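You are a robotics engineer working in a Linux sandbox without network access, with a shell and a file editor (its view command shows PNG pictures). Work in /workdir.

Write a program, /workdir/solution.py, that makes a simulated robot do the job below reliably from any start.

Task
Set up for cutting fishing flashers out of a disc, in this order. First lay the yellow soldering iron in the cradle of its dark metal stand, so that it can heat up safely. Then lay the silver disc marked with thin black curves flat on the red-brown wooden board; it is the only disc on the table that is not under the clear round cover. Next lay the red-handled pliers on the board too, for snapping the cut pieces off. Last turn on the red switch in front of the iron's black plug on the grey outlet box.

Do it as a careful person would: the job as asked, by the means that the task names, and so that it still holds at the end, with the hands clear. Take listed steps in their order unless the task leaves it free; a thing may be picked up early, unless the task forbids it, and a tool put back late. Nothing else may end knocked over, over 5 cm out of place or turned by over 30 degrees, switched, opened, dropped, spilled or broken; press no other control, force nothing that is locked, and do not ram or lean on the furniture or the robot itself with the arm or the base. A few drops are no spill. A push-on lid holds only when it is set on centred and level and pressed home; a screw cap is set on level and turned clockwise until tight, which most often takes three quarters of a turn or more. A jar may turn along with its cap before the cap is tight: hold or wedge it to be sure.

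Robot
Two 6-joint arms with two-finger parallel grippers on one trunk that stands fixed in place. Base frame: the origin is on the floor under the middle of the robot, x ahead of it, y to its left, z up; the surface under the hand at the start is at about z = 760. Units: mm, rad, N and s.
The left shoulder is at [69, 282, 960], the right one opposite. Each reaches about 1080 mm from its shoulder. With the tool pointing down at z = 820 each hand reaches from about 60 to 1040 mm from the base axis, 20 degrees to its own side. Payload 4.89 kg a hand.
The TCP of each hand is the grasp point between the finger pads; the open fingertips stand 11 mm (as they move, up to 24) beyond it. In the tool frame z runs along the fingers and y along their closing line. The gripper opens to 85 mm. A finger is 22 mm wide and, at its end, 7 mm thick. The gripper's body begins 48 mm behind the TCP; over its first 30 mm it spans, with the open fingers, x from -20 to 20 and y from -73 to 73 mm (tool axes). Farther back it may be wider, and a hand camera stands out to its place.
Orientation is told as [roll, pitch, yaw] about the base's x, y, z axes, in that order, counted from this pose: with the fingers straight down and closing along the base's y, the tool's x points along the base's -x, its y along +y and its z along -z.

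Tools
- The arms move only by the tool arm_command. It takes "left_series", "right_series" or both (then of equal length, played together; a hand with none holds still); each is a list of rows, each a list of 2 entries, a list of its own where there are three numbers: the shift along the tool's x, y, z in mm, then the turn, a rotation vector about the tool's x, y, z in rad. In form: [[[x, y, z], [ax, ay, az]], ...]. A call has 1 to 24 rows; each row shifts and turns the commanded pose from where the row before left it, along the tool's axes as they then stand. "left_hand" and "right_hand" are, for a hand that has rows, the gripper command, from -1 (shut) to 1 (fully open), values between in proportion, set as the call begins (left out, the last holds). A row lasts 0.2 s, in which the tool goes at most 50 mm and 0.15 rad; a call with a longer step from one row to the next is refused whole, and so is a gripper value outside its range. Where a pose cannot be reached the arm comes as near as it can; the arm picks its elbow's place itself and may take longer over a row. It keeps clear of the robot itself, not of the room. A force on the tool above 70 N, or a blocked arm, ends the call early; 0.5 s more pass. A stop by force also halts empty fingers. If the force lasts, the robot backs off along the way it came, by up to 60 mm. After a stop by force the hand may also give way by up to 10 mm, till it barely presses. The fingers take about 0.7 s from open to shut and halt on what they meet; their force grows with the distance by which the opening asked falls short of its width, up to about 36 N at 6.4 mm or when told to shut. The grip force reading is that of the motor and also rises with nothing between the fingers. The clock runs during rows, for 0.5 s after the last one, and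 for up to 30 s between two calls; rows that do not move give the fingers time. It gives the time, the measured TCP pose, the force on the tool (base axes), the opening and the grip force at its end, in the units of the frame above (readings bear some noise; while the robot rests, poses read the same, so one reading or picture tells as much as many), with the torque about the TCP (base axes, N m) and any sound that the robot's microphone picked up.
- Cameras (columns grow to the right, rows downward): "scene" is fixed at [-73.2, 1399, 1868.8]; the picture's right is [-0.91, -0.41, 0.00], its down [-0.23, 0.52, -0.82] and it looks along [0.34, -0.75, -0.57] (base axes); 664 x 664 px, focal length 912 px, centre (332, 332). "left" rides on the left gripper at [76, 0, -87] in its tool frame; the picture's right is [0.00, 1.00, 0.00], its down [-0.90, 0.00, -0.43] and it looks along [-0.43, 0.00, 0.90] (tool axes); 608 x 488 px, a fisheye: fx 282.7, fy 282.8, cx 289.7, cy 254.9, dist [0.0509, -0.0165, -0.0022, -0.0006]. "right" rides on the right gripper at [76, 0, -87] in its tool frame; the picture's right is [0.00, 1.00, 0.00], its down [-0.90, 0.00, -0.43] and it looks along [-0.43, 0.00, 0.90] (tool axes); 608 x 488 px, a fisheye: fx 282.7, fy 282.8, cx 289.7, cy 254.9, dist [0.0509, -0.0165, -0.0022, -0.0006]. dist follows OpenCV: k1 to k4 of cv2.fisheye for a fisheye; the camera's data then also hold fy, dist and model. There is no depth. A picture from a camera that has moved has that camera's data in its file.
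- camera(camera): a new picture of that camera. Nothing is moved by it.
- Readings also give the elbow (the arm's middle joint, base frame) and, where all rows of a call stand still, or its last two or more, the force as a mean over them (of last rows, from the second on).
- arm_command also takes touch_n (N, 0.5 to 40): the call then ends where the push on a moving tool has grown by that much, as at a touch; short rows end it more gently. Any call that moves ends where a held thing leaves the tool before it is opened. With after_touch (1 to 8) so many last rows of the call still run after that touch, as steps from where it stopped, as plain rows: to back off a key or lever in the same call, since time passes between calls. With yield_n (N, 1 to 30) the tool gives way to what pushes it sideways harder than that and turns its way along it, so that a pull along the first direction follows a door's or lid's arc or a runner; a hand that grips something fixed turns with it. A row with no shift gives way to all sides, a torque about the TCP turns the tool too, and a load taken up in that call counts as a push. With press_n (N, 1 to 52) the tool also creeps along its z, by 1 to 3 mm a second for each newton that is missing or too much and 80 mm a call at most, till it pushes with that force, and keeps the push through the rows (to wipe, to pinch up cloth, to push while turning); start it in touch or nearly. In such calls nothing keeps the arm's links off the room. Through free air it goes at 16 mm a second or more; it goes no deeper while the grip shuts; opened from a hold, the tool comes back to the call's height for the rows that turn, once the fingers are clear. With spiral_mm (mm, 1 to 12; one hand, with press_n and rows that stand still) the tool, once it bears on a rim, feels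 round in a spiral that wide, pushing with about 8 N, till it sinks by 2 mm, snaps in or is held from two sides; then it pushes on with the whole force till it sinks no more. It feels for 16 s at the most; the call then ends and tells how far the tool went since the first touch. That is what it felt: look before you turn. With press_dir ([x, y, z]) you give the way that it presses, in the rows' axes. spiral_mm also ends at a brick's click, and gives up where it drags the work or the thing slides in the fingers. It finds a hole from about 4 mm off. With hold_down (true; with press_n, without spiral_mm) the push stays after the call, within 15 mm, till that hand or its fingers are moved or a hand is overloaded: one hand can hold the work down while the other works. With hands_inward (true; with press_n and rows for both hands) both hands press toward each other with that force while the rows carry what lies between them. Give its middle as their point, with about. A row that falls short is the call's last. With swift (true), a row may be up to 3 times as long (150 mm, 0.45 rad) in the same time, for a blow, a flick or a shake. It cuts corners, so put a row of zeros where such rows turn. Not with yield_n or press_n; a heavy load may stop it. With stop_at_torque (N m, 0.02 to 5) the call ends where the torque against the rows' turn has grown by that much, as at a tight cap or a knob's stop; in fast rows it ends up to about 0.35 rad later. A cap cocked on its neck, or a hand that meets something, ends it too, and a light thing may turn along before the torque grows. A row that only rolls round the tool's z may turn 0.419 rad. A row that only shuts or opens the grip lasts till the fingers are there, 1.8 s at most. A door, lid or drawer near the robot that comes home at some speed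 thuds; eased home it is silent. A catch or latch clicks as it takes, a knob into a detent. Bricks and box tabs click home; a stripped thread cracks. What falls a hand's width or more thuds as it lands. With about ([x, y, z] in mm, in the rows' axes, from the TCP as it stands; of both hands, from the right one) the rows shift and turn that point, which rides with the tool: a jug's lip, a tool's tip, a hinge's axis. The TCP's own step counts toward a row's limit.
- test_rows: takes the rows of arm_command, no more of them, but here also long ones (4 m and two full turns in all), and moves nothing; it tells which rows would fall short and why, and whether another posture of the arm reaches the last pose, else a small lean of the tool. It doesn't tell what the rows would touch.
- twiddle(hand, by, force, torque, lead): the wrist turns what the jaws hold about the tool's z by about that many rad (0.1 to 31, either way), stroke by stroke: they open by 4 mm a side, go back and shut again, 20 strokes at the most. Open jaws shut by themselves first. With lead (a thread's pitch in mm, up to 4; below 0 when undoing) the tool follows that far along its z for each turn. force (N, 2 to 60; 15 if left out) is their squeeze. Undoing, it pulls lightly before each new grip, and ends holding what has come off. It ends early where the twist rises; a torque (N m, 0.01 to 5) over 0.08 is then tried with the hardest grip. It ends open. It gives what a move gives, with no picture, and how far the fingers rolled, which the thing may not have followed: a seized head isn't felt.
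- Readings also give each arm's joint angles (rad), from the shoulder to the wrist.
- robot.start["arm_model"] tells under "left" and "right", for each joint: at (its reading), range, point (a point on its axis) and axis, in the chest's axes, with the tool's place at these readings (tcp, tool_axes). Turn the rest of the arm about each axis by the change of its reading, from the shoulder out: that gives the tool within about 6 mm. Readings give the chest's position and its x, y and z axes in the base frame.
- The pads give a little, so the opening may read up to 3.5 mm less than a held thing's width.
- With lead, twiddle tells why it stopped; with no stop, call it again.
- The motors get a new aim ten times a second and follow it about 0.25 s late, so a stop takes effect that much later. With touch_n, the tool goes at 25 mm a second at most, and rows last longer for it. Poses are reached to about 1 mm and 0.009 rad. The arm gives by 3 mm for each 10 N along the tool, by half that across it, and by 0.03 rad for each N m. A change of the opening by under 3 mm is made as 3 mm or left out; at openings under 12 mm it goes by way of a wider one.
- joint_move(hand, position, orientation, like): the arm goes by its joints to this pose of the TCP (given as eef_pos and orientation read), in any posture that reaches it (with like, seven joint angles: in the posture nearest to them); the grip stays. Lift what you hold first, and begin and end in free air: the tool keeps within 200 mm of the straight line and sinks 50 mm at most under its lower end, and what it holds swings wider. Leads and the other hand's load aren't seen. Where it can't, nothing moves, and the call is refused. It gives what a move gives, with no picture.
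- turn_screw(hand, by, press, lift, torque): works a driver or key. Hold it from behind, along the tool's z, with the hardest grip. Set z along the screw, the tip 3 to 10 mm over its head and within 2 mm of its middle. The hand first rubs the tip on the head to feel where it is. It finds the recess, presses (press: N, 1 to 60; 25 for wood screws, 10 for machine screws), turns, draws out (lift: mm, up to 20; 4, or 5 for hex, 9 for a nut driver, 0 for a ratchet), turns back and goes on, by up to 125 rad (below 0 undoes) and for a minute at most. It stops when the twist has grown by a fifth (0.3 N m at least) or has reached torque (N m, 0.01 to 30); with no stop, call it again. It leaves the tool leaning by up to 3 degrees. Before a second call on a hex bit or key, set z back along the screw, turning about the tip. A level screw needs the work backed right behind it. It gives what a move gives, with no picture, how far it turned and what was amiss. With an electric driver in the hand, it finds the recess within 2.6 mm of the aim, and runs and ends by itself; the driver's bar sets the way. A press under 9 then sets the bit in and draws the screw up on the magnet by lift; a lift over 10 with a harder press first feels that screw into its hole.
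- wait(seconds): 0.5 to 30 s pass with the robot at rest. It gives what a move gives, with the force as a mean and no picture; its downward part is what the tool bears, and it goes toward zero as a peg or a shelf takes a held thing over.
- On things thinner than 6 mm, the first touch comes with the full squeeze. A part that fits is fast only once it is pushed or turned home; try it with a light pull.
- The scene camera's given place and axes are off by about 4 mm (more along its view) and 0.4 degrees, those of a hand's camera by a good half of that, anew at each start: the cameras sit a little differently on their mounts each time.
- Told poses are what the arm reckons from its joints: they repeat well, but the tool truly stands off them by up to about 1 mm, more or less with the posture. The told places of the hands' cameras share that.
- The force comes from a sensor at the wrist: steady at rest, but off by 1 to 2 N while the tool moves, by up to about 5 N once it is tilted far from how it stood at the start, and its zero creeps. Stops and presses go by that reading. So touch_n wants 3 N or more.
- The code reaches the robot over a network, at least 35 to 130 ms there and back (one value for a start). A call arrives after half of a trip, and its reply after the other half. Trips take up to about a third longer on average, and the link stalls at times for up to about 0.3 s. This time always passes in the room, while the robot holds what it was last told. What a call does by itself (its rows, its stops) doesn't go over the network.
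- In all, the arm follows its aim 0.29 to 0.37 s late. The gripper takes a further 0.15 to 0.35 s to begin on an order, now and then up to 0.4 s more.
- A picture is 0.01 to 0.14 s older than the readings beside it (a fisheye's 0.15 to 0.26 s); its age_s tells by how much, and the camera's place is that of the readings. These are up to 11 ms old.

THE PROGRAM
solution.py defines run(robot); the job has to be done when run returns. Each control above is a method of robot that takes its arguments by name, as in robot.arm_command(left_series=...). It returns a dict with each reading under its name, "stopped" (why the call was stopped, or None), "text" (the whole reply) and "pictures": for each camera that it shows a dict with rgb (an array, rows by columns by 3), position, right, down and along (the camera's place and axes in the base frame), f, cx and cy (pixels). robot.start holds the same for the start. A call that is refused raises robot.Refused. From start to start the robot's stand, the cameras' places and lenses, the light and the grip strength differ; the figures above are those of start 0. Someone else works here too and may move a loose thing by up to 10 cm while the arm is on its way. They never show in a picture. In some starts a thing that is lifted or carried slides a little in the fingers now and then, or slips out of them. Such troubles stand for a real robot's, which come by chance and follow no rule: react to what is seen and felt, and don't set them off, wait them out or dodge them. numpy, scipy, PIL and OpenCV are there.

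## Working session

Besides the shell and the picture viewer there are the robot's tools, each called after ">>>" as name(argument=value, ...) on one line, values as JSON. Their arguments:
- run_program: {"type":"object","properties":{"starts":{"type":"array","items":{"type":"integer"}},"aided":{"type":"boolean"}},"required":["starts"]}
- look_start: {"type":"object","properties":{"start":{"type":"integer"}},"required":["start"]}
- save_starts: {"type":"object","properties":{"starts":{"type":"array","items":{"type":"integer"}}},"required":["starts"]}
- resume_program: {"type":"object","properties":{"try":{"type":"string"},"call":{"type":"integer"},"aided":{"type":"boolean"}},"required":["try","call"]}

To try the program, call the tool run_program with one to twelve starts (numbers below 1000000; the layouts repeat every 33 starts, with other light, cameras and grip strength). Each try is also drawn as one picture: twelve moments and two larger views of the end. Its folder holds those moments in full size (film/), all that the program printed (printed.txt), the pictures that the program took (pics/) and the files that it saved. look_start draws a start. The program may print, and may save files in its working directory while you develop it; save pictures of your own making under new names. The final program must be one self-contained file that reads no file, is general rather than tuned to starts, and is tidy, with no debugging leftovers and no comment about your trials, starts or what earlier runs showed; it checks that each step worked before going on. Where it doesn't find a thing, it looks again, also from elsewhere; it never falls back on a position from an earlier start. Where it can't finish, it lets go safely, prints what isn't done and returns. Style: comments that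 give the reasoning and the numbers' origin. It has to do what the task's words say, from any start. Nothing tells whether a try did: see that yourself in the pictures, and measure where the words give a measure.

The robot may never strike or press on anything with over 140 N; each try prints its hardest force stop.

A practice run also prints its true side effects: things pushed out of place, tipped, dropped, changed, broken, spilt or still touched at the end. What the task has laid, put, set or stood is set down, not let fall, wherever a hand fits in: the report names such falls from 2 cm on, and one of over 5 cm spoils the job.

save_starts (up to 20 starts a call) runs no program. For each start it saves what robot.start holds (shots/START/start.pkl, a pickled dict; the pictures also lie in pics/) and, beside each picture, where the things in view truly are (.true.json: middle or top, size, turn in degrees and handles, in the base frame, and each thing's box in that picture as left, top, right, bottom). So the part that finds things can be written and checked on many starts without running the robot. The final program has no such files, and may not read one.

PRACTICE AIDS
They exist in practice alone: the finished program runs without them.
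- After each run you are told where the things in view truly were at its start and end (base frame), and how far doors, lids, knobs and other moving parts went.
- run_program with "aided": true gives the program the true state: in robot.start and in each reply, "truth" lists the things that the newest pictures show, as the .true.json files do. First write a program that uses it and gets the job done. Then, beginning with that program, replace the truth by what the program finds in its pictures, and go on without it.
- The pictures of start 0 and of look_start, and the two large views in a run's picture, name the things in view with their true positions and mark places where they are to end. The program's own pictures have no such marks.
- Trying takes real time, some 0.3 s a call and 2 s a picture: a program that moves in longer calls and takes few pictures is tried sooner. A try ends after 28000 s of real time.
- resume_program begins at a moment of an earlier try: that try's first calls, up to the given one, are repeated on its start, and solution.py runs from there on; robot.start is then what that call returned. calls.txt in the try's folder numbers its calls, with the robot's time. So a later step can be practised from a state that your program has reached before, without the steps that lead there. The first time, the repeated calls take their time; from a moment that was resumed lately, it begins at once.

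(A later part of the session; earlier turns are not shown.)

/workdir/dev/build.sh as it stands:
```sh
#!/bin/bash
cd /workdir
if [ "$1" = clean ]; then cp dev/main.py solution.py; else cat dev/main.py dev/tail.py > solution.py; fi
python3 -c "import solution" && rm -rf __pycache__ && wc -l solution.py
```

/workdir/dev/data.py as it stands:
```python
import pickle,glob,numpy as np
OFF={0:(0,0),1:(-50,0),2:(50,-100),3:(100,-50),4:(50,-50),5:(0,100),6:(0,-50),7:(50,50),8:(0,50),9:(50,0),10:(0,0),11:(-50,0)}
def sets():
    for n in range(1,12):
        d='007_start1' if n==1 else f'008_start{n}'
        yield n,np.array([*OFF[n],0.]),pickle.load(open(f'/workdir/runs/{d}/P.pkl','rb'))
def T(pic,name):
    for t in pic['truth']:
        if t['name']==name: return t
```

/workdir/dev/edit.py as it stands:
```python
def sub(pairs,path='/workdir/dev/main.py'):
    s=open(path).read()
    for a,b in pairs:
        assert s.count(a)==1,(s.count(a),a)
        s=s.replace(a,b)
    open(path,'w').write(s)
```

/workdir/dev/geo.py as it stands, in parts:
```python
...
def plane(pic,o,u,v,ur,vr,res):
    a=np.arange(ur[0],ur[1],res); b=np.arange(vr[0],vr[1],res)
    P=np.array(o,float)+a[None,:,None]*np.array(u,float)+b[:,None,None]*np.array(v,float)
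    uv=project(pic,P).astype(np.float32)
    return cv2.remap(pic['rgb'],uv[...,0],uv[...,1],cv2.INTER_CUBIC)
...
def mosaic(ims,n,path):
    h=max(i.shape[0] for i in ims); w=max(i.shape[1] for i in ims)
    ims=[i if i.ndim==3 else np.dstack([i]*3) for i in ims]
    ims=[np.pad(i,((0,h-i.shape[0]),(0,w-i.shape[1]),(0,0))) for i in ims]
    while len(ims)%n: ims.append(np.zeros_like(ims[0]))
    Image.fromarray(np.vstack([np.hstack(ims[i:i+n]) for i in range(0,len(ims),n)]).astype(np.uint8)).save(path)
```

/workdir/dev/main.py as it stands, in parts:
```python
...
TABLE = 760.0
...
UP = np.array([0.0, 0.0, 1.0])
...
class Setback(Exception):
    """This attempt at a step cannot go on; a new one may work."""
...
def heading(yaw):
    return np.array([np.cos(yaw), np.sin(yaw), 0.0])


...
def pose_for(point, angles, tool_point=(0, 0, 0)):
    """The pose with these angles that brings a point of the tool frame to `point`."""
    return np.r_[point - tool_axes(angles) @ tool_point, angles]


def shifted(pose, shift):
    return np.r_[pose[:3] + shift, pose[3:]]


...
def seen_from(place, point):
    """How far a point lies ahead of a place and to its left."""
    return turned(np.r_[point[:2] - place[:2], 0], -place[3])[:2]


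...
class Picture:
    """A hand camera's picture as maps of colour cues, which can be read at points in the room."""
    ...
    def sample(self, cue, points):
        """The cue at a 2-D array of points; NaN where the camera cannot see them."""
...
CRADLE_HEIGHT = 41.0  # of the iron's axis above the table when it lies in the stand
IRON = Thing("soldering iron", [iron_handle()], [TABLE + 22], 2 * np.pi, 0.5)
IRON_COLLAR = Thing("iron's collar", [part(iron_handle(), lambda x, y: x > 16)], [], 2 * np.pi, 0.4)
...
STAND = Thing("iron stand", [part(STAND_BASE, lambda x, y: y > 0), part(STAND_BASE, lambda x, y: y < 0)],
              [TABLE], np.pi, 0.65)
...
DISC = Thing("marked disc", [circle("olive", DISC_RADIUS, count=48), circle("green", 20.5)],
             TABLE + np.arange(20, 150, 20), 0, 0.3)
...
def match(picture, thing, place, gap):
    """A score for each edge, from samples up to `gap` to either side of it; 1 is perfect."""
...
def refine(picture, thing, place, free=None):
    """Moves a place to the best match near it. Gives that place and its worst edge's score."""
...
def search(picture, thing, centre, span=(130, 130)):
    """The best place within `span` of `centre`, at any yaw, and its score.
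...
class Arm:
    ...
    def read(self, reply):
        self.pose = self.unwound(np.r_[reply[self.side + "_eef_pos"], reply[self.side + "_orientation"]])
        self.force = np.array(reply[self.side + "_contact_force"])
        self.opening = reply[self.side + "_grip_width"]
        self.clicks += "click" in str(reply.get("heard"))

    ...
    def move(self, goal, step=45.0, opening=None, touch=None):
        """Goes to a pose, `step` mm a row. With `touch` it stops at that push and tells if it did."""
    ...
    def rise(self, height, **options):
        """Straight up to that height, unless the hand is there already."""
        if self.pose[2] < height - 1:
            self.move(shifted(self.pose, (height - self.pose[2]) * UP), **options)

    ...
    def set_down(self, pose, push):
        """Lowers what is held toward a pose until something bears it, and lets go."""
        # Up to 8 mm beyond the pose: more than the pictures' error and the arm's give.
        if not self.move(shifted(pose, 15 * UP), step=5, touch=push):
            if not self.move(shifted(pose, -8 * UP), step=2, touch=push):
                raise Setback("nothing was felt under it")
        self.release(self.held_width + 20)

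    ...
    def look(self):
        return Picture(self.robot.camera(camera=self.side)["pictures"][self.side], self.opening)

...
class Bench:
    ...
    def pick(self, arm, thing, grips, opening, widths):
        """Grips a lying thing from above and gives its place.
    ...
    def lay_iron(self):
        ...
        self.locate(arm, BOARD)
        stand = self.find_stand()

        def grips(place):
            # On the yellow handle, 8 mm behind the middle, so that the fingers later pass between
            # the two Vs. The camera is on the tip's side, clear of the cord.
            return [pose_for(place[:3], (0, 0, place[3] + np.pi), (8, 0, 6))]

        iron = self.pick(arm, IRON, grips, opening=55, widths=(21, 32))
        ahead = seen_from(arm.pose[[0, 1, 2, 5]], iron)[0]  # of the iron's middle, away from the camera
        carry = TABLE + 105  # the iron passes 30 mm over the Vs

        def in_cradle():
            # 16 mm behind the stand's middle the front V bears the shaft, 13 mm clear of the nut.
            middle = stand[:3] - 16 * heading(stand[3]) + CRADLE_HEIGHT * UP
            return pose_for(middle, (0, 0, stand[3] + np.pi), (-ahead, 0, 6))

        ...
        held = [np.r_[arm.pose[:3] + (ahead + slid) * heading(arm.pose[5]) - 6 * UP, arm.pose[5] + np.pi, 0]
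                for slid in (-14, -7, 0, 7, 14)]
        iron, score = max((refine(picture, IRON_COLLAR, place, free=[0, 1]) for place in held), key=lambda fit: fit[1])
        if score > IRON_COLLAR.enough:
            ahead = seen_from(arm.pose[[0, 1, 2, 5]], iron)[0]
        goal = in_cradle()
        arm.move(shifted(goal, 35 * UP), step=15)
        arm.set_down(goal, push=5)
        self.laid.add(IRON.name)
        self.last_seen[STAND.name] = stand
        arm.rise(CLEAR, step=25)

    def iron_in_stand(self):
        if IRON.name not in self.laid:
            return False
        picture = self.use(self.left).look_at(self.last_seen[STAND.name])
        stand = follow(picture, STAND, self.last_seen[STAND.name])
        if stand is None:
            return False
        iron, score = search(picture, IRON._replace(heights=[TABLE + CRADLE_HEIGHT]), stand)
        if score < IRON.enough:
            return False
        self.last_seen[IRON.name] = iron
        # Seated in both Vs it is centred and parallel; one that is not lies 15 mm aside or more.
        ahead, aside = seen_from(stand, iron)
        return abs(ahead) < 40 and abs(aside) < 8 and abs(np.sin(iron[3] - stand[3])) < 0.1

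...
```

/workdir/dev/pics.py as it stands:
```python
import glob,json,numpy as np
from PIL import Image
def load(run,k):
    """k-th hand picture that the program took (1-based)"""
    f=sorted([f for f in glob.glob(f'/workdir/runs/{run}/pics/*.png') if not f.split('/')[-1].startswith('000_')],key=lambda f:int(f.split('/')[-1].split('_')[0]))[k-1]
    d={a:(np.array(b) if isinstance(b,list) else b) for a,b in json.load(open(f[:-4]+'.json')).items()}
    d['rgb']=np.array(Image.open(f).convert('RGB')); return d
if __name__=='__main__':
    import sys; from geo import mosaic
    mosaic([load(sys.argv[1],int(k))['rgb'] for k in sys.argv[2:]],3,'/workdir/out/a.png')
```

```bash
cd /workdir && for r in 014_start3 014_start5 014_start6; do echo $r; awk '$1>18 && $1<60' runs/$r/log.txt | cut -c1-170 | grep -v "search wooden\|420 \[" | head -34; done
```

```text
014_start3
  24.9 L move [817.1  40.5 966.5] [  0.  -14.3 -26.6] {'opening': 85.0} err [ 0.6 -0.3  0.8] F [-0.8  0.4  0.6] w 85.2 el 1.02  
  24.9 L PICTURE 5 w 85.2
  24.9   search soldering iron 130 [811.2 50.2 782.0 87.2deg] s=0.92
  24.9   refine soldering iron [811.2 50.2 782.0 87.2deg] -> [811.2 50.2 782.0 87.2deg] s=0.92
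  28.9 L move [810.8  42.3 920. ] [  0.    0.  267.2] {'opening': 55} err [-0.7 -0.1  0.1] F [-0.2 -0.1 -0.1] w 55.3 el 0.78  
  30.2 L move [810.8  42.3 858. ] [  0.    0.  267.2] {} err [ 0.1 -0.3 -0.1] F [0.  0.8 0.1] w 55.3 el 0.86  
  30.2 L PICTURE 6 w 55.3
  30.2   refine soldering iron [811.2 50.2 782.0 87.2deg] -> [809.4 50.4 782.0 89.8deg] s=0.90
  30.2   refine soldering iron [809.4 50.4 782.0 89.8deg] -> [809.4 50.6 782.0 89.8deg] s=0.90
  33.9 L move [809.4  42.6 788. ] [  0.    0.  269.8] {'step': 5, 'touch': 4} err [ 1.  -0.4 -0.7] F [0.2 0.4 0.2] w 55.3 el 0.92  
  33.9 L PICTURE 7 w 55.3
  33.9   refine soldering iron [809.4 50.6 782.0 89.8deg] -> [809.9 44.7 782.0 89.0deg] s=0.86
  33.9   refine soldering iron [809.9 44.7 782.0 89.0deg] -> [809.9 44.7 782.0 89.1deg] s=0.86
  35.7 L grip 0 -> 26.4 F [0.1 0.1 0.1] 
  37.4 L move [809.8  41.8 865. ] [  0.    0.  -90.1] {'step': 20} err [0.2 0.1 0.9] F [-0.1  0.4 -1.1] w 26.4 el 0.85  
  40.4 L move [599.3 -71.6 865. ] [  0.    0.  269.6] {'step': 25} err [ 0.7 -0.3 -0.3] F [ 0.9  0.2 -1.2] w 26.4 el 1.36  
  40.4 L PICTURE 8 w 26.4
  40.4   refine iron stand [599.5 -52.7 760.0 89.6deg] -> [597.8 -45.8 760.0 89.6deg] s=0.69
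  40.4   refine iron's collar [600.1 -55.0 858.7 89.7deg] -> [609.5 -62.2 858.7 89.7deg] s=0.08
  40.4   refine iron's collar [600.1 -62.0 858.7 89.7deg] -> [597.8 -68.6 858.7 89.7deg] s=0.87
  40.4   refine iron's collar [600.0 -69.0 858.7 89.7deg] -> [597.7 -68.7 858.7 89.7deg] s=0.88
  40.4   refine iron's collar [600.0 -76.0 858.7 89.7deg] -> [597.7 -68.7 858.7 89.7deg] s=0.88
  40.4   refine iron's collar [599.9 -83.0 858.7 89.7deg] -> [597.7 -68.7 858.7 89.7deg] s=0.88
  42.0 L move [597.6 -65.  842. ] [  0.    0.  269.6] {'step': 15} err [-0.9 -0.   0.1] F [ 0.1  0.3 -1. ] w 26.4 el 1.41  
  43.7 L move [597.6 -65.  822. ] [  0.    0.  269.6] {'step': 5, 'touch': 5} err [0.6 0.3 0.2] F [-0.5 -0.2 -0.5] w 26.4 el 1.42  
  45.6 L move [597.6 -65.  799. ] [  0.    0.  269.6] {'step': 2, 'touch': 5} err [ 1.8  0.1 15.5] F [ 0.5 -0.2 -0.1] w 26.4 el 1.41  stopped in row 7 (left hand): the fo
  46.9 L grip 46.4 -> 46.8 F [-0.4  0.2  0. ] 
  48.8 L move [598.1 -65.  920. ] [  0.2  -0.1 -90.3] {'step': 25} err [0.2 0.  0.3] F [-0.3  0.7 -0.6] w 46.8 el 1.33  
  52.1 L move [653.7 -45.8 923. ] [0. 0. 0.] {'opening': 85.0} err [ 0.6  0.1 -0.5] F [-0.3  0.3 -0.1] w 84.8 el 1.20  
  52.1 L PICTURE 9 w 84.8
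  52.1   refine iron stand [597.8 -45.8 760.0 89.6deg] -> [598.9 -54.3 760.0 89.8deg] s=0.86
  52.1   search soldering iron 130 [599.5 -57.1 801.0 88.8deg] s=0.93
  55.9 L move [ 749.3  292.1 1126.5] [  0.  -14.3 -10.5] {'opening': 85.0} err [ 0.9 -0.6  0.3] F [-0.7  0.6  0.6] w 84.8 el 1.29  
  55.9 L PICTURE 10 w 84.8
014_start5
  25.9 L move [724.7 198.8 966.5] [  0.  -14.3 -18.4] {'opening': 85.0} err [ 0.2  0.8 -0.1] F [-1.  -0.1 -0.1] w 85.3 el 1.59  
  25.9 L PICTURE 5 w 85.3
  25.9   search soldering iron 130 [714.8 200.8 782.0 88.0deg] s=0.91
  25.9   refine soldering iron [714.8 200.8 782.0 88.0deg] -> [714.7 200.8 782.0 88.0deg] s=0.91
  29.8 L move [714.4 192.8 920. ] [  0.   0. 268.] {'opening': 55} err [ 0.1 -0.7  0.1] F [0.2 0.2 0.2] w 55.2 el 1.45  
  31.1 L move [714.4 192.8 858. ] [  0.   0. 268.] {} err [-0.2  0.2 -0.2] F [0.3 0.1 0.2] w 55.2 el 1.51  
  31.1 L PICTURE 6 w 55.2
  31.1   refine soldering iron [714.7 200.8 782.0 88.0deg] -> [710.4 198.5 782.0 90.9deg] s=0.68
  31.1   refine soldering iron [710.4 198.5 782.0 90.9deg] -> [710.4 198.4 782.0 90.9deg] s=0.68
  32.4 L move [710.6 190.4 858. ] [  0.    0.  270.9] {'opening': 55} err [0.3 0.1 0. ] F [0.5 0.2 0. ] w 55.2 el 1.52  
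  32.4 L PICTURE 7 w 55.2
  32.4   refine soldering iron [710.4 198.4 782.0 90.9deg] -> [710.9 198.7 782.0 90.7deg] s=0.67
  32.4   refine soldering iron [710.9 198.7 782.0 90.7deg] -> [710.9 198.7 782.0 90.7deg] s=0.67
  36.5 L move [711.  190.7 788. ] [  0.    0.  270.7] {'step': 5, 'touch': 4} err [-0.9 -0.  -0.7] F [ 0.6 -0.1  0.3] w 55.2 el 1.56  
  36.5 L PICTURE 8 w 55.2
  36.5   refine soldering iron [710.9 198.7 782.0 90.7deg] -> [711.1 196.1 782.0 89.3deg] s=0.89
  36.5   refine soldering iron [711.1 196.1 782.0 89.3deg] -> [711.1 196.1 782.0 89.3deg] s=0.89
  38.9 L grip 0 -> 26.5 F [0.4 0.1 0.7] 
  40.5 L move [710.1 190.7 865. ] [ -0.4   0.1 -89.3] {'step': 20} err [ 0.7 -0.1 -0.2] F [ 0.4  0.  -1.7] w 26.5 el 1.50  
  43.7 L move [502.6  76.9 865. ] [  0.    0.  270.3] {'step': 25} err [-0.3 -0.3  0. ] F [ 0.1  0.1 -1.7] w 26.5 el 1.93  
  43.7 L PICTURE 9 w 26.5
  43.7   refine iron stand [502.5 98.3 760.0 90.3deg] -> [499.0 101.7 760.0 90.3deg] s=0.62
  43.7   refine iron's collar [502.2 96.0 859.0 90.4deg] -> [528.0 84.3 859.0 90.4deg] s=0.15
  43.7   refine iron's collar [502.2 89.0 859.0 90.4deg] -> [500.8 81.2 859.0 90.4deg] s=0.89
  43.7   refine iron's collar [502.3 82.0 859.0 90.4deg] -> [500.8 81.2 859.0 90.4deg] s=0.89
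  43.7   refine iron's collar [502.3 75.0 859.0 90.4deg] -> [500.8 81.2 859.0 90.4deg] s=0.89
  43.7   refine iron's collar [502.4 68.0 859.0 90.4deg] -> [500.8 81.2 859.0 90.4deg] s=0.89
  45.4 L move [499.1  81.1 842. ] [  0.    0.  270.3] {'step': 15} err [ 0.1 -0.3  0.1] F [ 0.5  0.4 -1. ] w 26.5 el 1.96  
  47.1 L move [499.1  81.1 822. ] [  0.    0.  270.3] {'step': 5, 'touch': 5} err [-0.   0.1 -0.5] F [ 0.   0.  -1.2] w 26.5 el 1.98  
  49.1 L move [499.1  81.1 799. ] [  0.    0.  270.3] {'step': 2, 'touch': 5} err [ 0.8 -0.3 15. ] F [ 0.9 -0.4 -0.1] w 26.5 el 1.98  stopped in row 7 (left hand): the fo
  50.4 L grip 46.5 -> 47.2 F [ 0.3  0.4 -0.2] 
  52.3 L move [498.8  80.8 920. ] [ -0.2   0.  -89.6] {'step': 25} err [-0.2  1.   0. ] F [-0.1  0.2 -0.5] w 47.2 el 1.88  
  55.6 L move [555.  101.7 923. ] [0. 0. 0.] {'opening': 85.0} err [ 0.4 -0.2  0.1] F [-0.1  0.2 -0.2] w 85.3 el 1.77  
  55.6 L PICTURE 10 w 85.3
014_start6
  25.8 L move [717.7  44.6 966.5] [  0.  -14.3 -29.7] {'opening': 85.0} err [-0.1  0.6 -0.8] F [-0.5  0.1  0.5] w 85.1 el 1.40  
  25.8 L PICTURE 5 w 85.1
  25.8   search soldering iron 130 [710.0 49.9 782.0 87.6deg] s=0.87
  25.8   refine soldering iron [710.0 49.9 782.0 87.6deg] -> [710.0 49.9 782.0 87.6deg] s=0.87
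  29.4 L move [709.7  41.9 920. ] [  0.    0.  267.6] {'opening': 55} err [ 0.2 -0.2 -0.2] F [-0.6  0.5  0.1] w 55.1 el 1.22  
  30.8 L move [709.7  41.9 858. ] [  0.    0.  267.6] {} err [-0.4 -0.   0. ] F [-0.7 -0.2  0.3] w 55.1 el 1.28  
  30.8 L PICTURE 6 w 55.1
  30.8   refine soldering iron [710.0 49.9 782.0 87.6deg] -> [709.4 51.5 782.0 90.6deg] s=0.71
  30.8   refine soldering iron [709.4 51.5 782.0 90.6deg] -> [709.4 51.4 782.0 90.6deg] s=0.71
  34.7 L move [709.5  43.4 788. ] [  0.    0.  270.6] {'step': 5, 'touch': 4} err [ 0.4 -0.   0. ] F [-0.7 -0.8  0. ] w 55.1 el 1.33  
  34.7 L PICTURE 7 w 55.1
  34.7   refine soldering iron [709.4 51.4 782.0 90.6deg] -> [709.1 48.9 782.0 90.3deg] s=0.90
  34.7   refine soldering iron [709.1 48.9 782.0 90.3deg] -> [709.1 48.9 782.0 90.4deg] s=0.90
  36.6 L grip 0 -> 26.3 F [-0.7 -0.9  0.4] 
  38.3 L move [709.8  43.3 865. ] [  0.1  -0.2 -89.3] {'step': 20} err [ 0.1 -0.5 -0.7] F [-1.2 -0.2 -1.4] w 26.3 el 1.28  
  41.2 L move [498.8 -74.3 865. ] [  0.    0.  269.8] {'step': 25} err [-0.7  0.7 -0.3] F [-0.5  0.2 -1. ] w 26.3 el 1.61  
  41.2 L PICTURE 8 w 26.3
  41.2   refine iron stand [498.9 -52.7 760.0 89.8deg] -> [497.6 -49.6 760.0 89.8deg] s=0.65
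  41.2   refine iron's collar [498.2 -54.0 858.7 89.8deg] -> [510.5 -59.9 858.7 89.8deg] s=0.04
  41.2   refine iron's collar [498.1 -61.0 858.7 89.8deg] -> [495.4 -68.5 858.7 89.8deg] s=0.87
  41.2   refine iron's collar [498.1 -68.0 858.7 89.8deg] -> [494.9 -68.6 858.7 89.8deg] s=0.89
  41.2   refine iron's collar [498.1 -75.0 858.7 89.8deg] -> [494.9 -68.6 858.7 89.8deg] s=0.89
  41.2   refine iron's collar [498.1 -82.0 858.7 89.8deg] -> [494.9 -68.6 858.7 89.8deg] s=0.89
  42.9 L move [497.5 -70.5 842. ] [  0.    0.  269.8] {'step': 15} err [0.2 0.2 0. ] F [-0.7 -0.7 -0.3] w 26.3 el 1.65  
  44.6 L move [497.5 -70.5 822. ] [  0.    0.  269.8] {'step': 5, 'touch': 5} err [0.  0.1 0.3] F [-0.6 -0.5 -0.3] w 26.3 el 1.66  
  46.9 L move [497.5 -70.5 799. ] [  0.    0.  269.8] {'step': 2, 'touch': 5} err [-0.3 -0.3 14. ] F [-0.3  0.7 -1. ] w 25.9 el 1.66  stopped in row 9 (left hand): the fo
  48.2 L grip 46.3 -> 46.6 F [-0.2  0.6  0.1] 
  50.1 L move [497.1 -70.7 920. ] [ -0.1  -0.2 -89.9] {'step': 25} err [ 0.1 -0.4  0.2] F [-0.1 -0.2  0.4] w 46.6 el 1.57  
  53.5 L move [553.5 -49.6 923. ] [0. 0. 0.] {'opening': 85.0} err [ 0.2 -0.2 -0.2] F [-1.3 -0.3  0.5] w 84.7 el 1.48  
  53.5 L PICTURE 9 w 84.7
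  53.5   refine iron stand [497.6 -49.6 760.0 89.8deg] -> [498.4 -53.3 760.0 89.5deg] s=0.86
  53.5   search soldering iron 130 [498.7 -61.7 801.0 89.5deg] s=0.92
  57.2 L move [ 740.8  282.3 1105. ] [0. 0. 0.] {'opening': 85.0} err [-0.8 -0.7  1.6] F [-0.6 -0.6  0.2] w 84.7 el 1.09  
  57.2 L PICTURE 10 w 84.7
```

```bash
cd /workdir && python3 - <<'E'
import sys; sys.path.insert(0,'/workdir/dev')
from pics import load; from geo import *
ims=[load(r,k)['rgb'] for r in ('014_start3','014_start5','014_start6') for k in (7,8,9)]
mosaic(ims,3,'/workdir/out/a.png')
E
```

```text
(no output)
```

View /workdir/out/a.png

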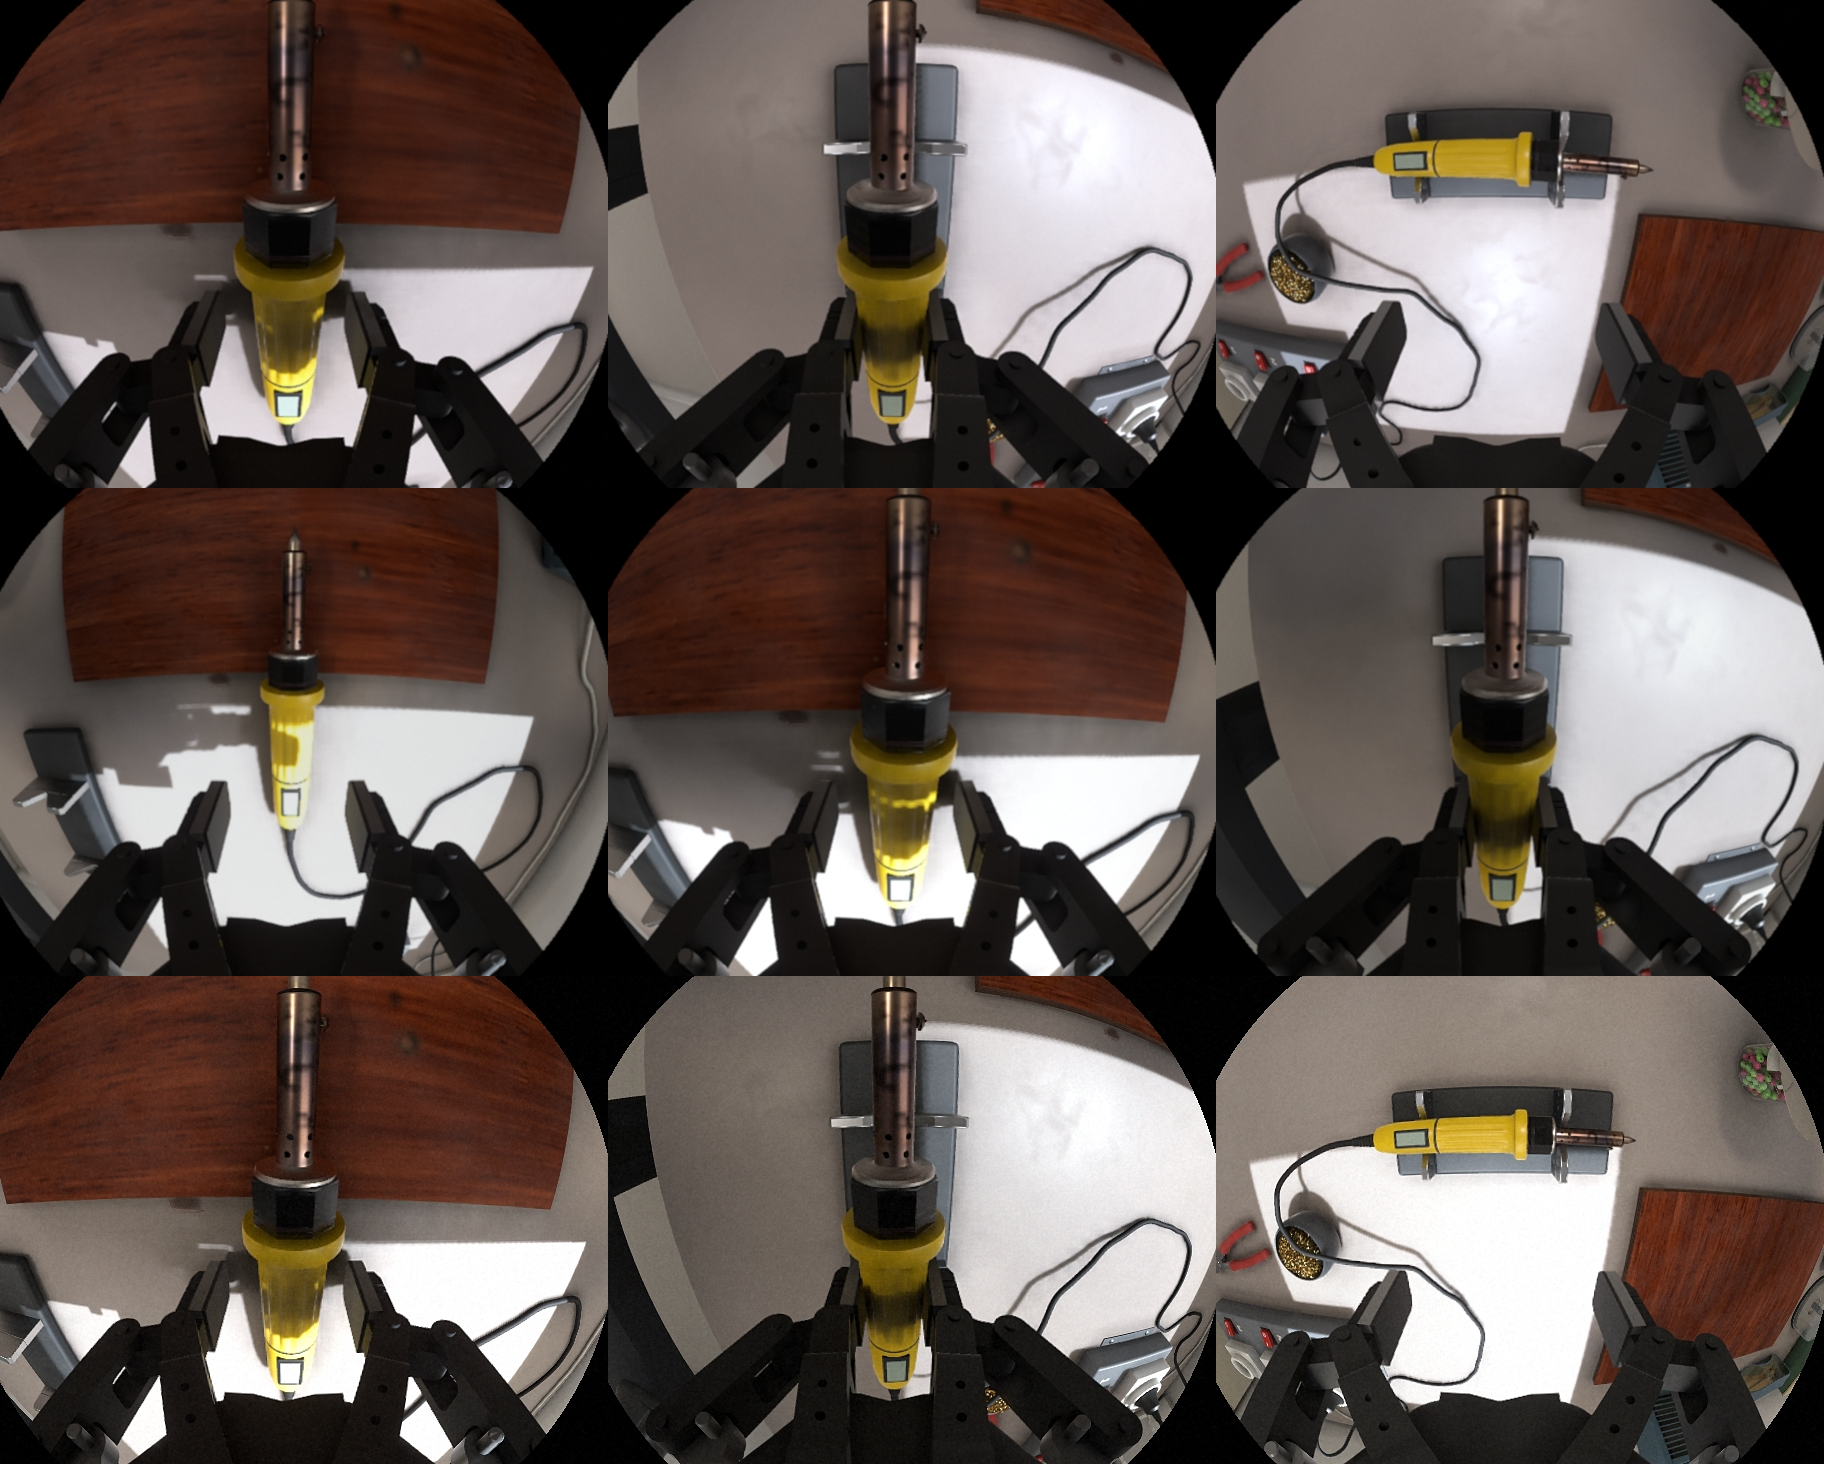

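```bash
cd /workdir && cat > /tmp/t.py <<'E'
import sys,time; sys.path.insert(0,'/workdir/dev')
from data import *; from main import *
np.set_printoptions(suppress=True,precision=1,linewidth=200)
for n,off,P in sets():
    out=[]
    st=np.r_[np.array([500,0,760])+off,np.pi/2,0]; ir=np.r_[np.array([712,103,782])+off,np.pi/2,0]
    if n==1: print({k:(np.round(P[k]['position']),np.round(P[k]['tcp'],1) if 'tcp' in P[k] else None) for k in P if k.startswith(('iron','stand'))})
    p,s=refine(Picture(P['stand'],85),STAND,st); out.append(('stand',(p-st)[:2]))
    for k,w in (('iron0',55),('iron0b',55)):
        p,s=refine(Picture(P[k],w),IRON,ir); out.append((k,(p-ir)[:2]))
    print(n,*[f'{a} {b}' for a,b in out])
E
python3 /tmp/t.py
```

```text
Traceback (most recent call last):
  File "/tmp/t.py", line 7, in <module>
    if n==1: print({k:(np.round(P[k]['position']),np.round(P[k]['tcp'],1) if 'tcp' in P[k] else None) for k in P if k.startswith(('iron','stand'))})
                                                  ~~~~~~~~^^^^^^^^^^^^^^^
ValueError: setting an array element with a sequence. The requested array has an inhomogeneous shape after 1 dimensions. The detected shape was (3,) + inhomogeneous part.
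```

```bash
cd /workdir && cat > /tmp/t.py <<'E'
import sys,time; sys.path.insert(0,'/workdir/dev')
from data import *; from main import *
np.set_printoptions(suppress=True,precision=1,linewidth=200)
for n,off,P in sets():
    out=[]
    st=np.r_[np.array([500,0,760])+off,np.pi/2,0]; ir=np.r_[np.array([712,103,782])+off,np.pi/2,0]
    if n==1:
        for k in P:
            if k.startswith(('iron','stand')): print(k,np.round(P[k]['position']),P[k]['tcp'][0],T(P[k],'soldering iron'))
    p,s=refine(Picture(P['stand'],85),STAND,st); out.append(('stand',(p-st)[:2]))
    for k,w in (('iron0',55),('iron0b',55)):
        p,s=refine(Picture(P[k],w),IRON,ir); out.append((k,(p-ir)[:2]))
    print(n,*[f'{a} {b}' for a,b in out])
E
python3 /tmp/t.py
```

```text
stand [ 449.   -1. 1019.] [497.   -0.8 913.8] {'name': 'soldering iron', 'centre': [662.0, 103.0, 782.0], 'size': [224.0, 37.0, 37.0], 'yaw': -90.0, 'tilt': 7, 'foot_top_z': [749.0, 814.0]}
iron0 [ 650.  104. 1020.] [696.7 103.4 914.1] {'name': 'soldering iron', 'centre': [662.0, 103.0, 782.0], 'size': [224.0, 37.0, 37.0], 'yaw': -90.0, 'tilt': 7, 'foot_top_z': [749.0, 814.0]}
iron0b [661. 171. 944.] [661.6  94.9 857.6] {'name': 'soldering iron', 'centre': [662.0, 103.0, 782.0], 'size': [224.0, 37.0, 37.0], 'yaw': -90.0, 'tilt': 7, 'foot_top_z': [749.0, 814.0]}
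iron2 [661. 171. 935.] [661.9  94.8 848.1] {'name': 'soldering iron', 'centre': [662.0, 103.0, 841.0], 'size': [224.0, 37.0, 37.0], 'yaw': -90.0, 'tilt': 7, 'foot_top_z': [809.0, 874.0]}
iron3 [449.  55. 939.] [450.5 -20.9 852.1] {'name': 'soldering iron', 'centre': [451.0, -13.0, 845.0], 'size': [224.0, 37.0, 37.0], 'yaw': -90.0, 'tilt': 7, 'foot_top_z': [813.0, 878.0]}
iron5 [ 449.   55. 1029.] [449.7 -20.8 941.9] {'name': 'soldering iron', 'centre': [450.0, -12.0, 801.0], 'size': [224.0, 37.0, 37.0], 'yaw': -90.0, 'tilt': 4, 'foot_top_z': [777.0, 825.0]}
1 stand [-1.8 -0.2] iron0 [-1.1  1.8] iron0b [-0.7 -1.1]
2 stand [-2.4 -0.6] iron0 [-2.8 -0.4] iron0b [-2.9  1.4]
3 stand [-0.4 -4. ] iron0 [ 0.6 -3.3] iron0b [-0.7 -2.8]
4 stand [ 0.2 -0.1] iron0 [0.6 1. ] iron0b [ 1.3 -1. ]
5 stand [ 2.6 -0.6] iron0 [3.7 0.4] iron0b [-1.9 -4.7]
6 stand [-1.9 -4.3] iron0 [ 0.5 -0.3] iron0b [-2.7 -1.8]
7 stand [-2.9 -0.2] iron0 [-2.4  1.2] iron0b [-0.   1.7]
8 stand [ 1.1 -2.1] iron0 [ 1.  -1.2] iron0b [ 0.6 -2.8]
9 stand [-0.8 -0.1] iron0 [0.1 2.4] iron0b [-0.1 -3.1]
10 stand [ 3.9 -2.5] iron0 [ 4.8 -0.4] iron0b [-1.7 -5.8]
11 stand [-2.5  1.7] iron0 [-1.8  2.3] iron0b [2.3 2.6]
```

```bash
cd /workdir && grep -A3 "PICTURE 10" runs/014_start5/log.txt | cut -c1-150; cat > /tmp/e.py <<'E'
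import sys,re; sys.path.insert(0,'/workdir/dev')
from edit import sub
s=open('/workdir/dev/main.py').read()
a=s.index("        iron = self.pick(arm, IRON"); b=s.index("        self.laid.add(IRON.name)")
s=s[:a]+'''        def in_cradle(ahead):
            # 19 mm behind the stand's middle the front V bears the shaft, about 10 mm clear of the nut.
            middle = stand[:3] - 19 * heading(stand[3]) + CRADLE_HEIGHT * UP
            return pose_for(middle, (0, 0, stand[3] + np.pi), (ahead, 0, 6))

        self.pick(arm, IRON, grips, opening=55, widths=(21, 32))
        carry = TABLE + 105  # the iron passes 30 mm over the Vs
        arm.rise(carry, step=20)
        goal = in_cradle(8)
        arm.move(np.r_[goal[:2], carry, goal[3:]], step=25)

        # On the way the stand may have been moved, and the iron may have slid in the fingers.
        picture = arm.look()
        now, score = refine(picture, STAND, stand, free=[0, 1])
        if score < 0.35 or np.linalg.norm(now - stand) > 15:  # iron and fingers hide much of it
            raise Setback("the stand has been moved")
        hand = np.r_[arm.pose[:3] - 3 * UP, arm.pose[5] + np.pi, 0]  # as high as the collar, which lay raised
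        fits = [refine(picture, IRON_COLLAR, shifted(hand, ahead * heading(hand[3])), free=[0, 1])
                for ahead in range(-6, 23, 7)]
        iron, score = max(fits, key=lambda fit: fit[1])
        if score < IRON_COLLAR.enough:
            raise Setback("the iron has slid far in the fingers")

        goal = in_cradle(seen_from(hand, iron)[0])
        arm.move(shifted(goal, 35 * UP), step=15)
        arm.set_down(goal, push=5)
'''+s[b:]
open('/workdir/dev/main.py','w').write(s)
sub([("        self.last_seen[STAND.name] = stand\n",""),
('''        # Seated in both Vs it is centred and parallel; one that is not lies 15 mm aside or more.
        ahead, aside = seen_from(stand, iron)
        return abs(ahead) < 40 and''','''        # Seated in both Vs it is centred and parallel. Less than 7 mm behind the stand's middle its
        # nut would ride on the front V; 40 mm behind, only the tip would.
        ahead, aside = seen_from(stand, iron)
        return -40 < ahead < -7 and'''),
])
E
python3 /tmp/e.py && dev/build.sh; for r in 014_start3 014_start5 014_start6; do echo $r; grep -i "search\|refine\|match\|unreach\|SETB" runs/$r/log.txt | awk '$1>55' | cut -c1-150; done | head -90
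```

```text
  55.6 L PICTURE 10 w 85.3
  55.6   refine iron stand [499.0 101.7 760.0 90.3deg] -> [502.6 98.6 760.0 90.5deg] s=0.87
  55.6   search soldering iron 130 [502.9 93.0 801.0 89.4deg] s=0.91
  59.0 L move [ 653.8  433.8 1126.5] [  0.  -14.3   1.3] {'opening': 85.0} err [-1.3 -0.4  1.1] F [-0.7 -0.2 -0.4] w 85.3 el 1.62  
897 solution.py
014_start3
  55.9   search wooden board 130 [797.2 282.8 772.0 89.4deg] s=1.00
  55.9   search marked disc 420 [943.7 657.5 805.3 0.0deg] s=0.22
  55.9   search marked disc 420 [509.0 216.7 848.1 0.0deg] s=0.60
  61.0   search marked disc 130 [509.5 217.4 851.0 0.0deg] s=0.68
  68.8   refine jar under the disc [509.5 217.4 850.0 -99.7deg] -> [506.2 205.0 845.3 -99.7deg] s=0.91
  72.3   refine jar under the disc [509.5 217.4 847.6 -93.1deg] -> [509.6 213.0 845.4 -93.1deg] s=0.92
  81.2   match wooden board 0.67
  96.3   refine marked disc on the board [768.0 363.1 772.0 0.0deg] -> [764.1 355.3 779.2 0.0deg] s=1.00
  98.5   search wooden board 130 [796.8 282.8 772.0 89.3deg] s=0.99
 106.1   search pliers 420 [728.9 -443.6 768.0 -71.7deg sp0.00] s=0.91
 106.1   search pliers 420 [728.6 -440.6 768.0 -70.3deg sp0.00] s=0.74
 136.6   search pliers 130 [729.4 -443.4 768.0 -71.9deg sp0.01] s=0.94
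 136.6   refine pliers [729.4 -443.4 768.0 -71.9deg sp0.01] -> [729.6 -443.4 768.0 -71.8deg sp0.01] s=0.94
 144.3   refine pliers [729.6 -443.4 768.0 -71.8deg sp0.01] -> [731.9 -440.0 768.0 -72.2deg sp0.01] s=0.97
 144.3   refine pliers [731.9 -440.0 768.0 -72.2deg sp0.01] -> [731.8 -440.0 768.0 -72.2deg sp0.01] s=0.97
 148.1   refine pliers [731.8 -440.0 768.0 -72.2deg sp0.01] -> [731.6 -438.5 768.0 -72.1deg sp0.01] s=0.96
 148.1   refine pliers [731.6 -438.5 768.0 -72.1deg sp0.01] -> [731.5 -438.5 768.0 -72.2deg sp0.01] s=0.95
 157.7   match wooden board 0.74
 174.0   search pliers 130 [751.1 183.9 780.0 -134.5deg sp0.03] s=0.71
 177.5   refine iron stand [597.8 -45.8 760.0 89.6deg] -> [599.1 -52.1 760.0 89.7deg] s=0.86
 177.5   search soldering iron 130 [599.4 -56.4 801.0 89.0deg] s=0.92
 181.4   refine marked disc on the board [764.1 355.3 779.2 0.0deg] -> [764.2 355.0 779.4 0.0deg] s=1.00
 184.4   search switch in front of the black plug 420 [847.3 -299.0 806.0 -0.4deg] s=0.73
 184.4   search switch in front of the black plug 420 [710.0 -351.6 806.0 31.7deg] s=0.36
 193.3   search switch in front of the black plug 130 [848.4 -298.4 806.0 0.0deg] s=0.82
014_start5
  55.6   refine iron stand [499.0 101.7 760.0 90.3deg] -> [502.6 98.6 760.0 90.5deg] s=0.87
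  55.6   search soldering iron 130 [502.9 93.0 801.0 89.4deg] s=0.91
  59.0   search wooden board 130 [702.6 434.1 772.0 90.1deg] s=0.95
  59.0   search marked disc 420 [844.0 666.1 893.8 0.0deg] s=0.22
  59.0   search marked disc 420 [411.5 369.5 842.2 0.0deg] s=0.48
  64.2   search marked disc 130 [412.8 368.8 846.8 0.0deg] s=0.73
  71.8   refine jar under the disc [412.8 368.8 845.8 -99.7deg] -> [410.0 359.5 845.5 -99.7deg] s=0.95
  75.1   refine jar under the disc [412.8 368.8 845.6 -92.5deg] -> [411.2 367.7 845.4 -92.5deg] s=0.87
  84.1   match wooden board 0.55
  98.8   refine marked disc on the board [672.5 514.1 772.0 0.0deg] -> [669.7 506.8 775.4 0.0deg] s=1.00
 101.0   search wooden board 130 [702.3 434.0 772.0 90.2deg] s=0.95
 108.0   search pliers 420 [628.4 -291.9 768.0 -71.8deg sp0.00] s=0.92
 108.0   search pliers 420 [629.0 -293.4 768.0 -72.0deg sp0.01] s=0.92
 135.7   search pliers 130 [628.3 -291.6 768.0 -72.0deg sp0.01] s=0.96
 135.7   refine pliers [628.3 -291.6 768.0 -72.0deg sp0.01] -> [628.2 -291.6 768.0 -72.1deg sp0.01] s=0.96
 143.3   refine pliers [628.2 -291.6 768.0 -72.1deg sp0.01] -> [629.5 -292.2 768.0 -72.3deg sp0.01] s=0.97
 143.3   refine pliers [629.5 -292.2 768.0 -72.3deg sp0.01] -> [629.6 -292.2 768.0 -72.2deg sp0.01] s=0.97
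 147.3   refine pliers [629.6 -292.2 768.0 -72.2deg sp0.01] -> [629.3 -290.7 768.0 -72.3deg sp0.02] s=0.95
 147.3   refine pliers [629.3 -290.7 768.0 -72.3deg sp0.02] -> [629.3 -290.7 768.0 -72.2deg sp0.02] s=0.95
 156.8   match wooden board 0.70
 173.5   search pliers 130 [660.8 337.4 780.0 -134.0deg sp0.01] s=0.78
 177.1   refine iron stand [499.0 101.7 760.0 90.3deg] -> [503.3 98.6 760.0 90.4deg] s=0.86
 177.1   search soldering iron 130 [503.4 93.0 801.0 89.5deg] s=0.92
 180.8   refine marked disc on the board [669.7 506.8 775.4 0.0deg] -> [669.9 506.3 775.5 0.0deg] s=1.00
 183.5   search switch in front of the black plug 420 [748.1 -148.5 806.0 0.1deg] s=0.81
 183.5   search switch in front of the black plug 420 [749.7 -152.5 806.0 -147.9deg] s=0.39
 191.3   search switch in front of the black plug 130 [746.8 -149.2 806.0 -0.4deg] s=0.82
014_start6
  57.2   search wooden board 130 [698.1 282.6 772.0 89.8deg] s=0.98
  57.2   search marked disc 420 [847.0 557.3 877.2 0.0deg] s=0.21
  57.2   search marked disc 420 [407.1 217.5 844.7 0.0deg] s=0.30
  62.5   search marked disc 130 [409.1 217.5 843.6 0.0deg] s=0.70
  70.7   refine jar under the disc [409.1 217.5 842.6 -99.8deg] -> [409.0 220.2 847.9 -99.8deg] s=0.85
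  74.0   refine jar under the disc [409.1 217.5 845.3 -93.0deg] -> [408.2 219.5 847.1 -93.0deg] s=0.75
  82.7   match wooden board 0.61
  97.8   refine marked disc on the board [668.4 362.8 772.0 0.0deg] -> [665.4 355.8 772.7 0.0deg] s=0.99
  99.9   search wooden board 130 [698.0 282.1 772.0 89.9deg] s=0.98
 107.5   search pliers 420 [626.9 -442.1 768.0 -71.5deg sp0.00] s=0.87
 107.5   search pliers 420 [624.0 -440.8 768.0 -74.4deg sp0.00] s=0.73
 136.5   search pliers 130 [628.1 -441.9 768.0 -72.0deg sp0.01] s=0.94
 136.5   refine pliers [628.1 -441.9 768.0 -72.0deg sp0.01] -> [628.1 -441.9 768.0 -72.1deg sp0.01] s=0.94
 143.4   refine pliers [628.1 -441.9 768.0 -72.1deg sp0.01] -> [631.4 -441.0 768.0 -72.1deg sp0.01] s=0.95
 143.4   refine pliers [631.4 -441.0 768.0 -72.1deg sp0.01] -> [631.5 -441.0 768.0 -71.8deg sp0.01] s=0.95
 147.6   refine pliers [631.5 -441.0 768.0 -71.8deg sp0.01] -> [630.8 -438.1 768.0 -71.9deg sp0.02] s=0.92
 147.6   refine pliers [630.8 -438.1 768.0 -71.9deg sp0.02] -> [630.7 -438.0 768.0 -71.8deg sp0.02] s=0.92
 157.2   match wooden board 0.70
 174.2   search pliers 130 [651.1 181.3 780.0 -136.1deg sp0.00] s=0.92
 177.8   refine iron stand [497.6 -49.6 760.0 89.8deg] -> [498.3 -53.2 760.0 89.5deg] s=0.86
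 177.8   search soldering iron 130 [498.6 -61.7 801.0 89.7deg] s=0.92
 181.4   refine marked disc on the board [665.4 355.8 772.7 0.0deg] -> [665.4 355.8 772.5 0.0deg] s=0.99
 184.1   search switch in front of the black plug 420 [745.9 -296.9 806.0 -0.1deg] s=0.80
 184.1   search switch in front of the black plug 420 [756.2 -300.6 806.0 156.1deg] s=0.48
 191.9   search switch in front of the black plug 130 [746.7 -298.0 806.0 -0.1deg] s=0.84
```

```bash
cd /workdir && cat > /tmp/t.py <<'E'
import sys,time; sys.path.insert(0,'/workdir/dev')
from pics import load; from main import *; from geo import *; from data import OFF
np.set_printoptions(suppress=True,precision=2,linewidth=200)
ims=[]
for r,n in (('013_start1',1),('014_start3',3),('014_start5',5),('014_start6',6)):
    c=np.r_[np.array([410,270])+OFF[n],847,0,0]
    for k in (2,1):
        s=load(r,k); p=Picture(s,85)
        if k==2: pl,sc=refine(p,DISC,c)
        else: pl,sc=search(p,DISC,(c[0]+400,c[1]+300))
        print(r,k,pl,match(p,DISC,pl,7.5))
        ims.append(plane(s,pl[:3],(1,0,0),(0,1,0),(-100,100),(-100,100),0.7))
        g=pl[:3]+np.stack(np.broadcast_arrays(np.arange(-100,100,.7)[None,:],np.arange(-100,100,.7)[:,None],0),-1)
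        ims.append(np.dstack([np.nan_to_num(128+60*(p.sample('olive',g)-np.nanmedian(p.sample('olive',g)))).clip(0,255)]*3))
        ims.append(np.dstack([np.nan_to_num(255*p.sample('green',g))]*3))
mosaic(ims,6,'/workdir/out/a.png')
E
python3 /tmp/t.py
```

```text
013_start1 2 [358.46 269.89 843.17   0.     0.  ] [0.82 0.29]
013_start1 1 [889.73 616.62 856.81   0.     0.  ] [0.28 0.24]
014_start3 2 [509.03 216.75 848.23   0.     0.  ] [0.93 0.59]
014_start3 1 [949.26 664.34 798.27   0.     0.  ] [0.22 0.22]
014_start5 2 [411.53 369.53 842.38   0.     0.  ] [0.73 0.48]
014_start5 1 [927.22 787.39 804.07   0.     0.  ] [0.31 0.24]
014_start6 2 [407.11 217.73 845.13   0.     0.  ] [0.94 0.3 ]
014_start6 1 [854.81 566.28 864.62   0.     0.  ] [0.46 0.24]
```

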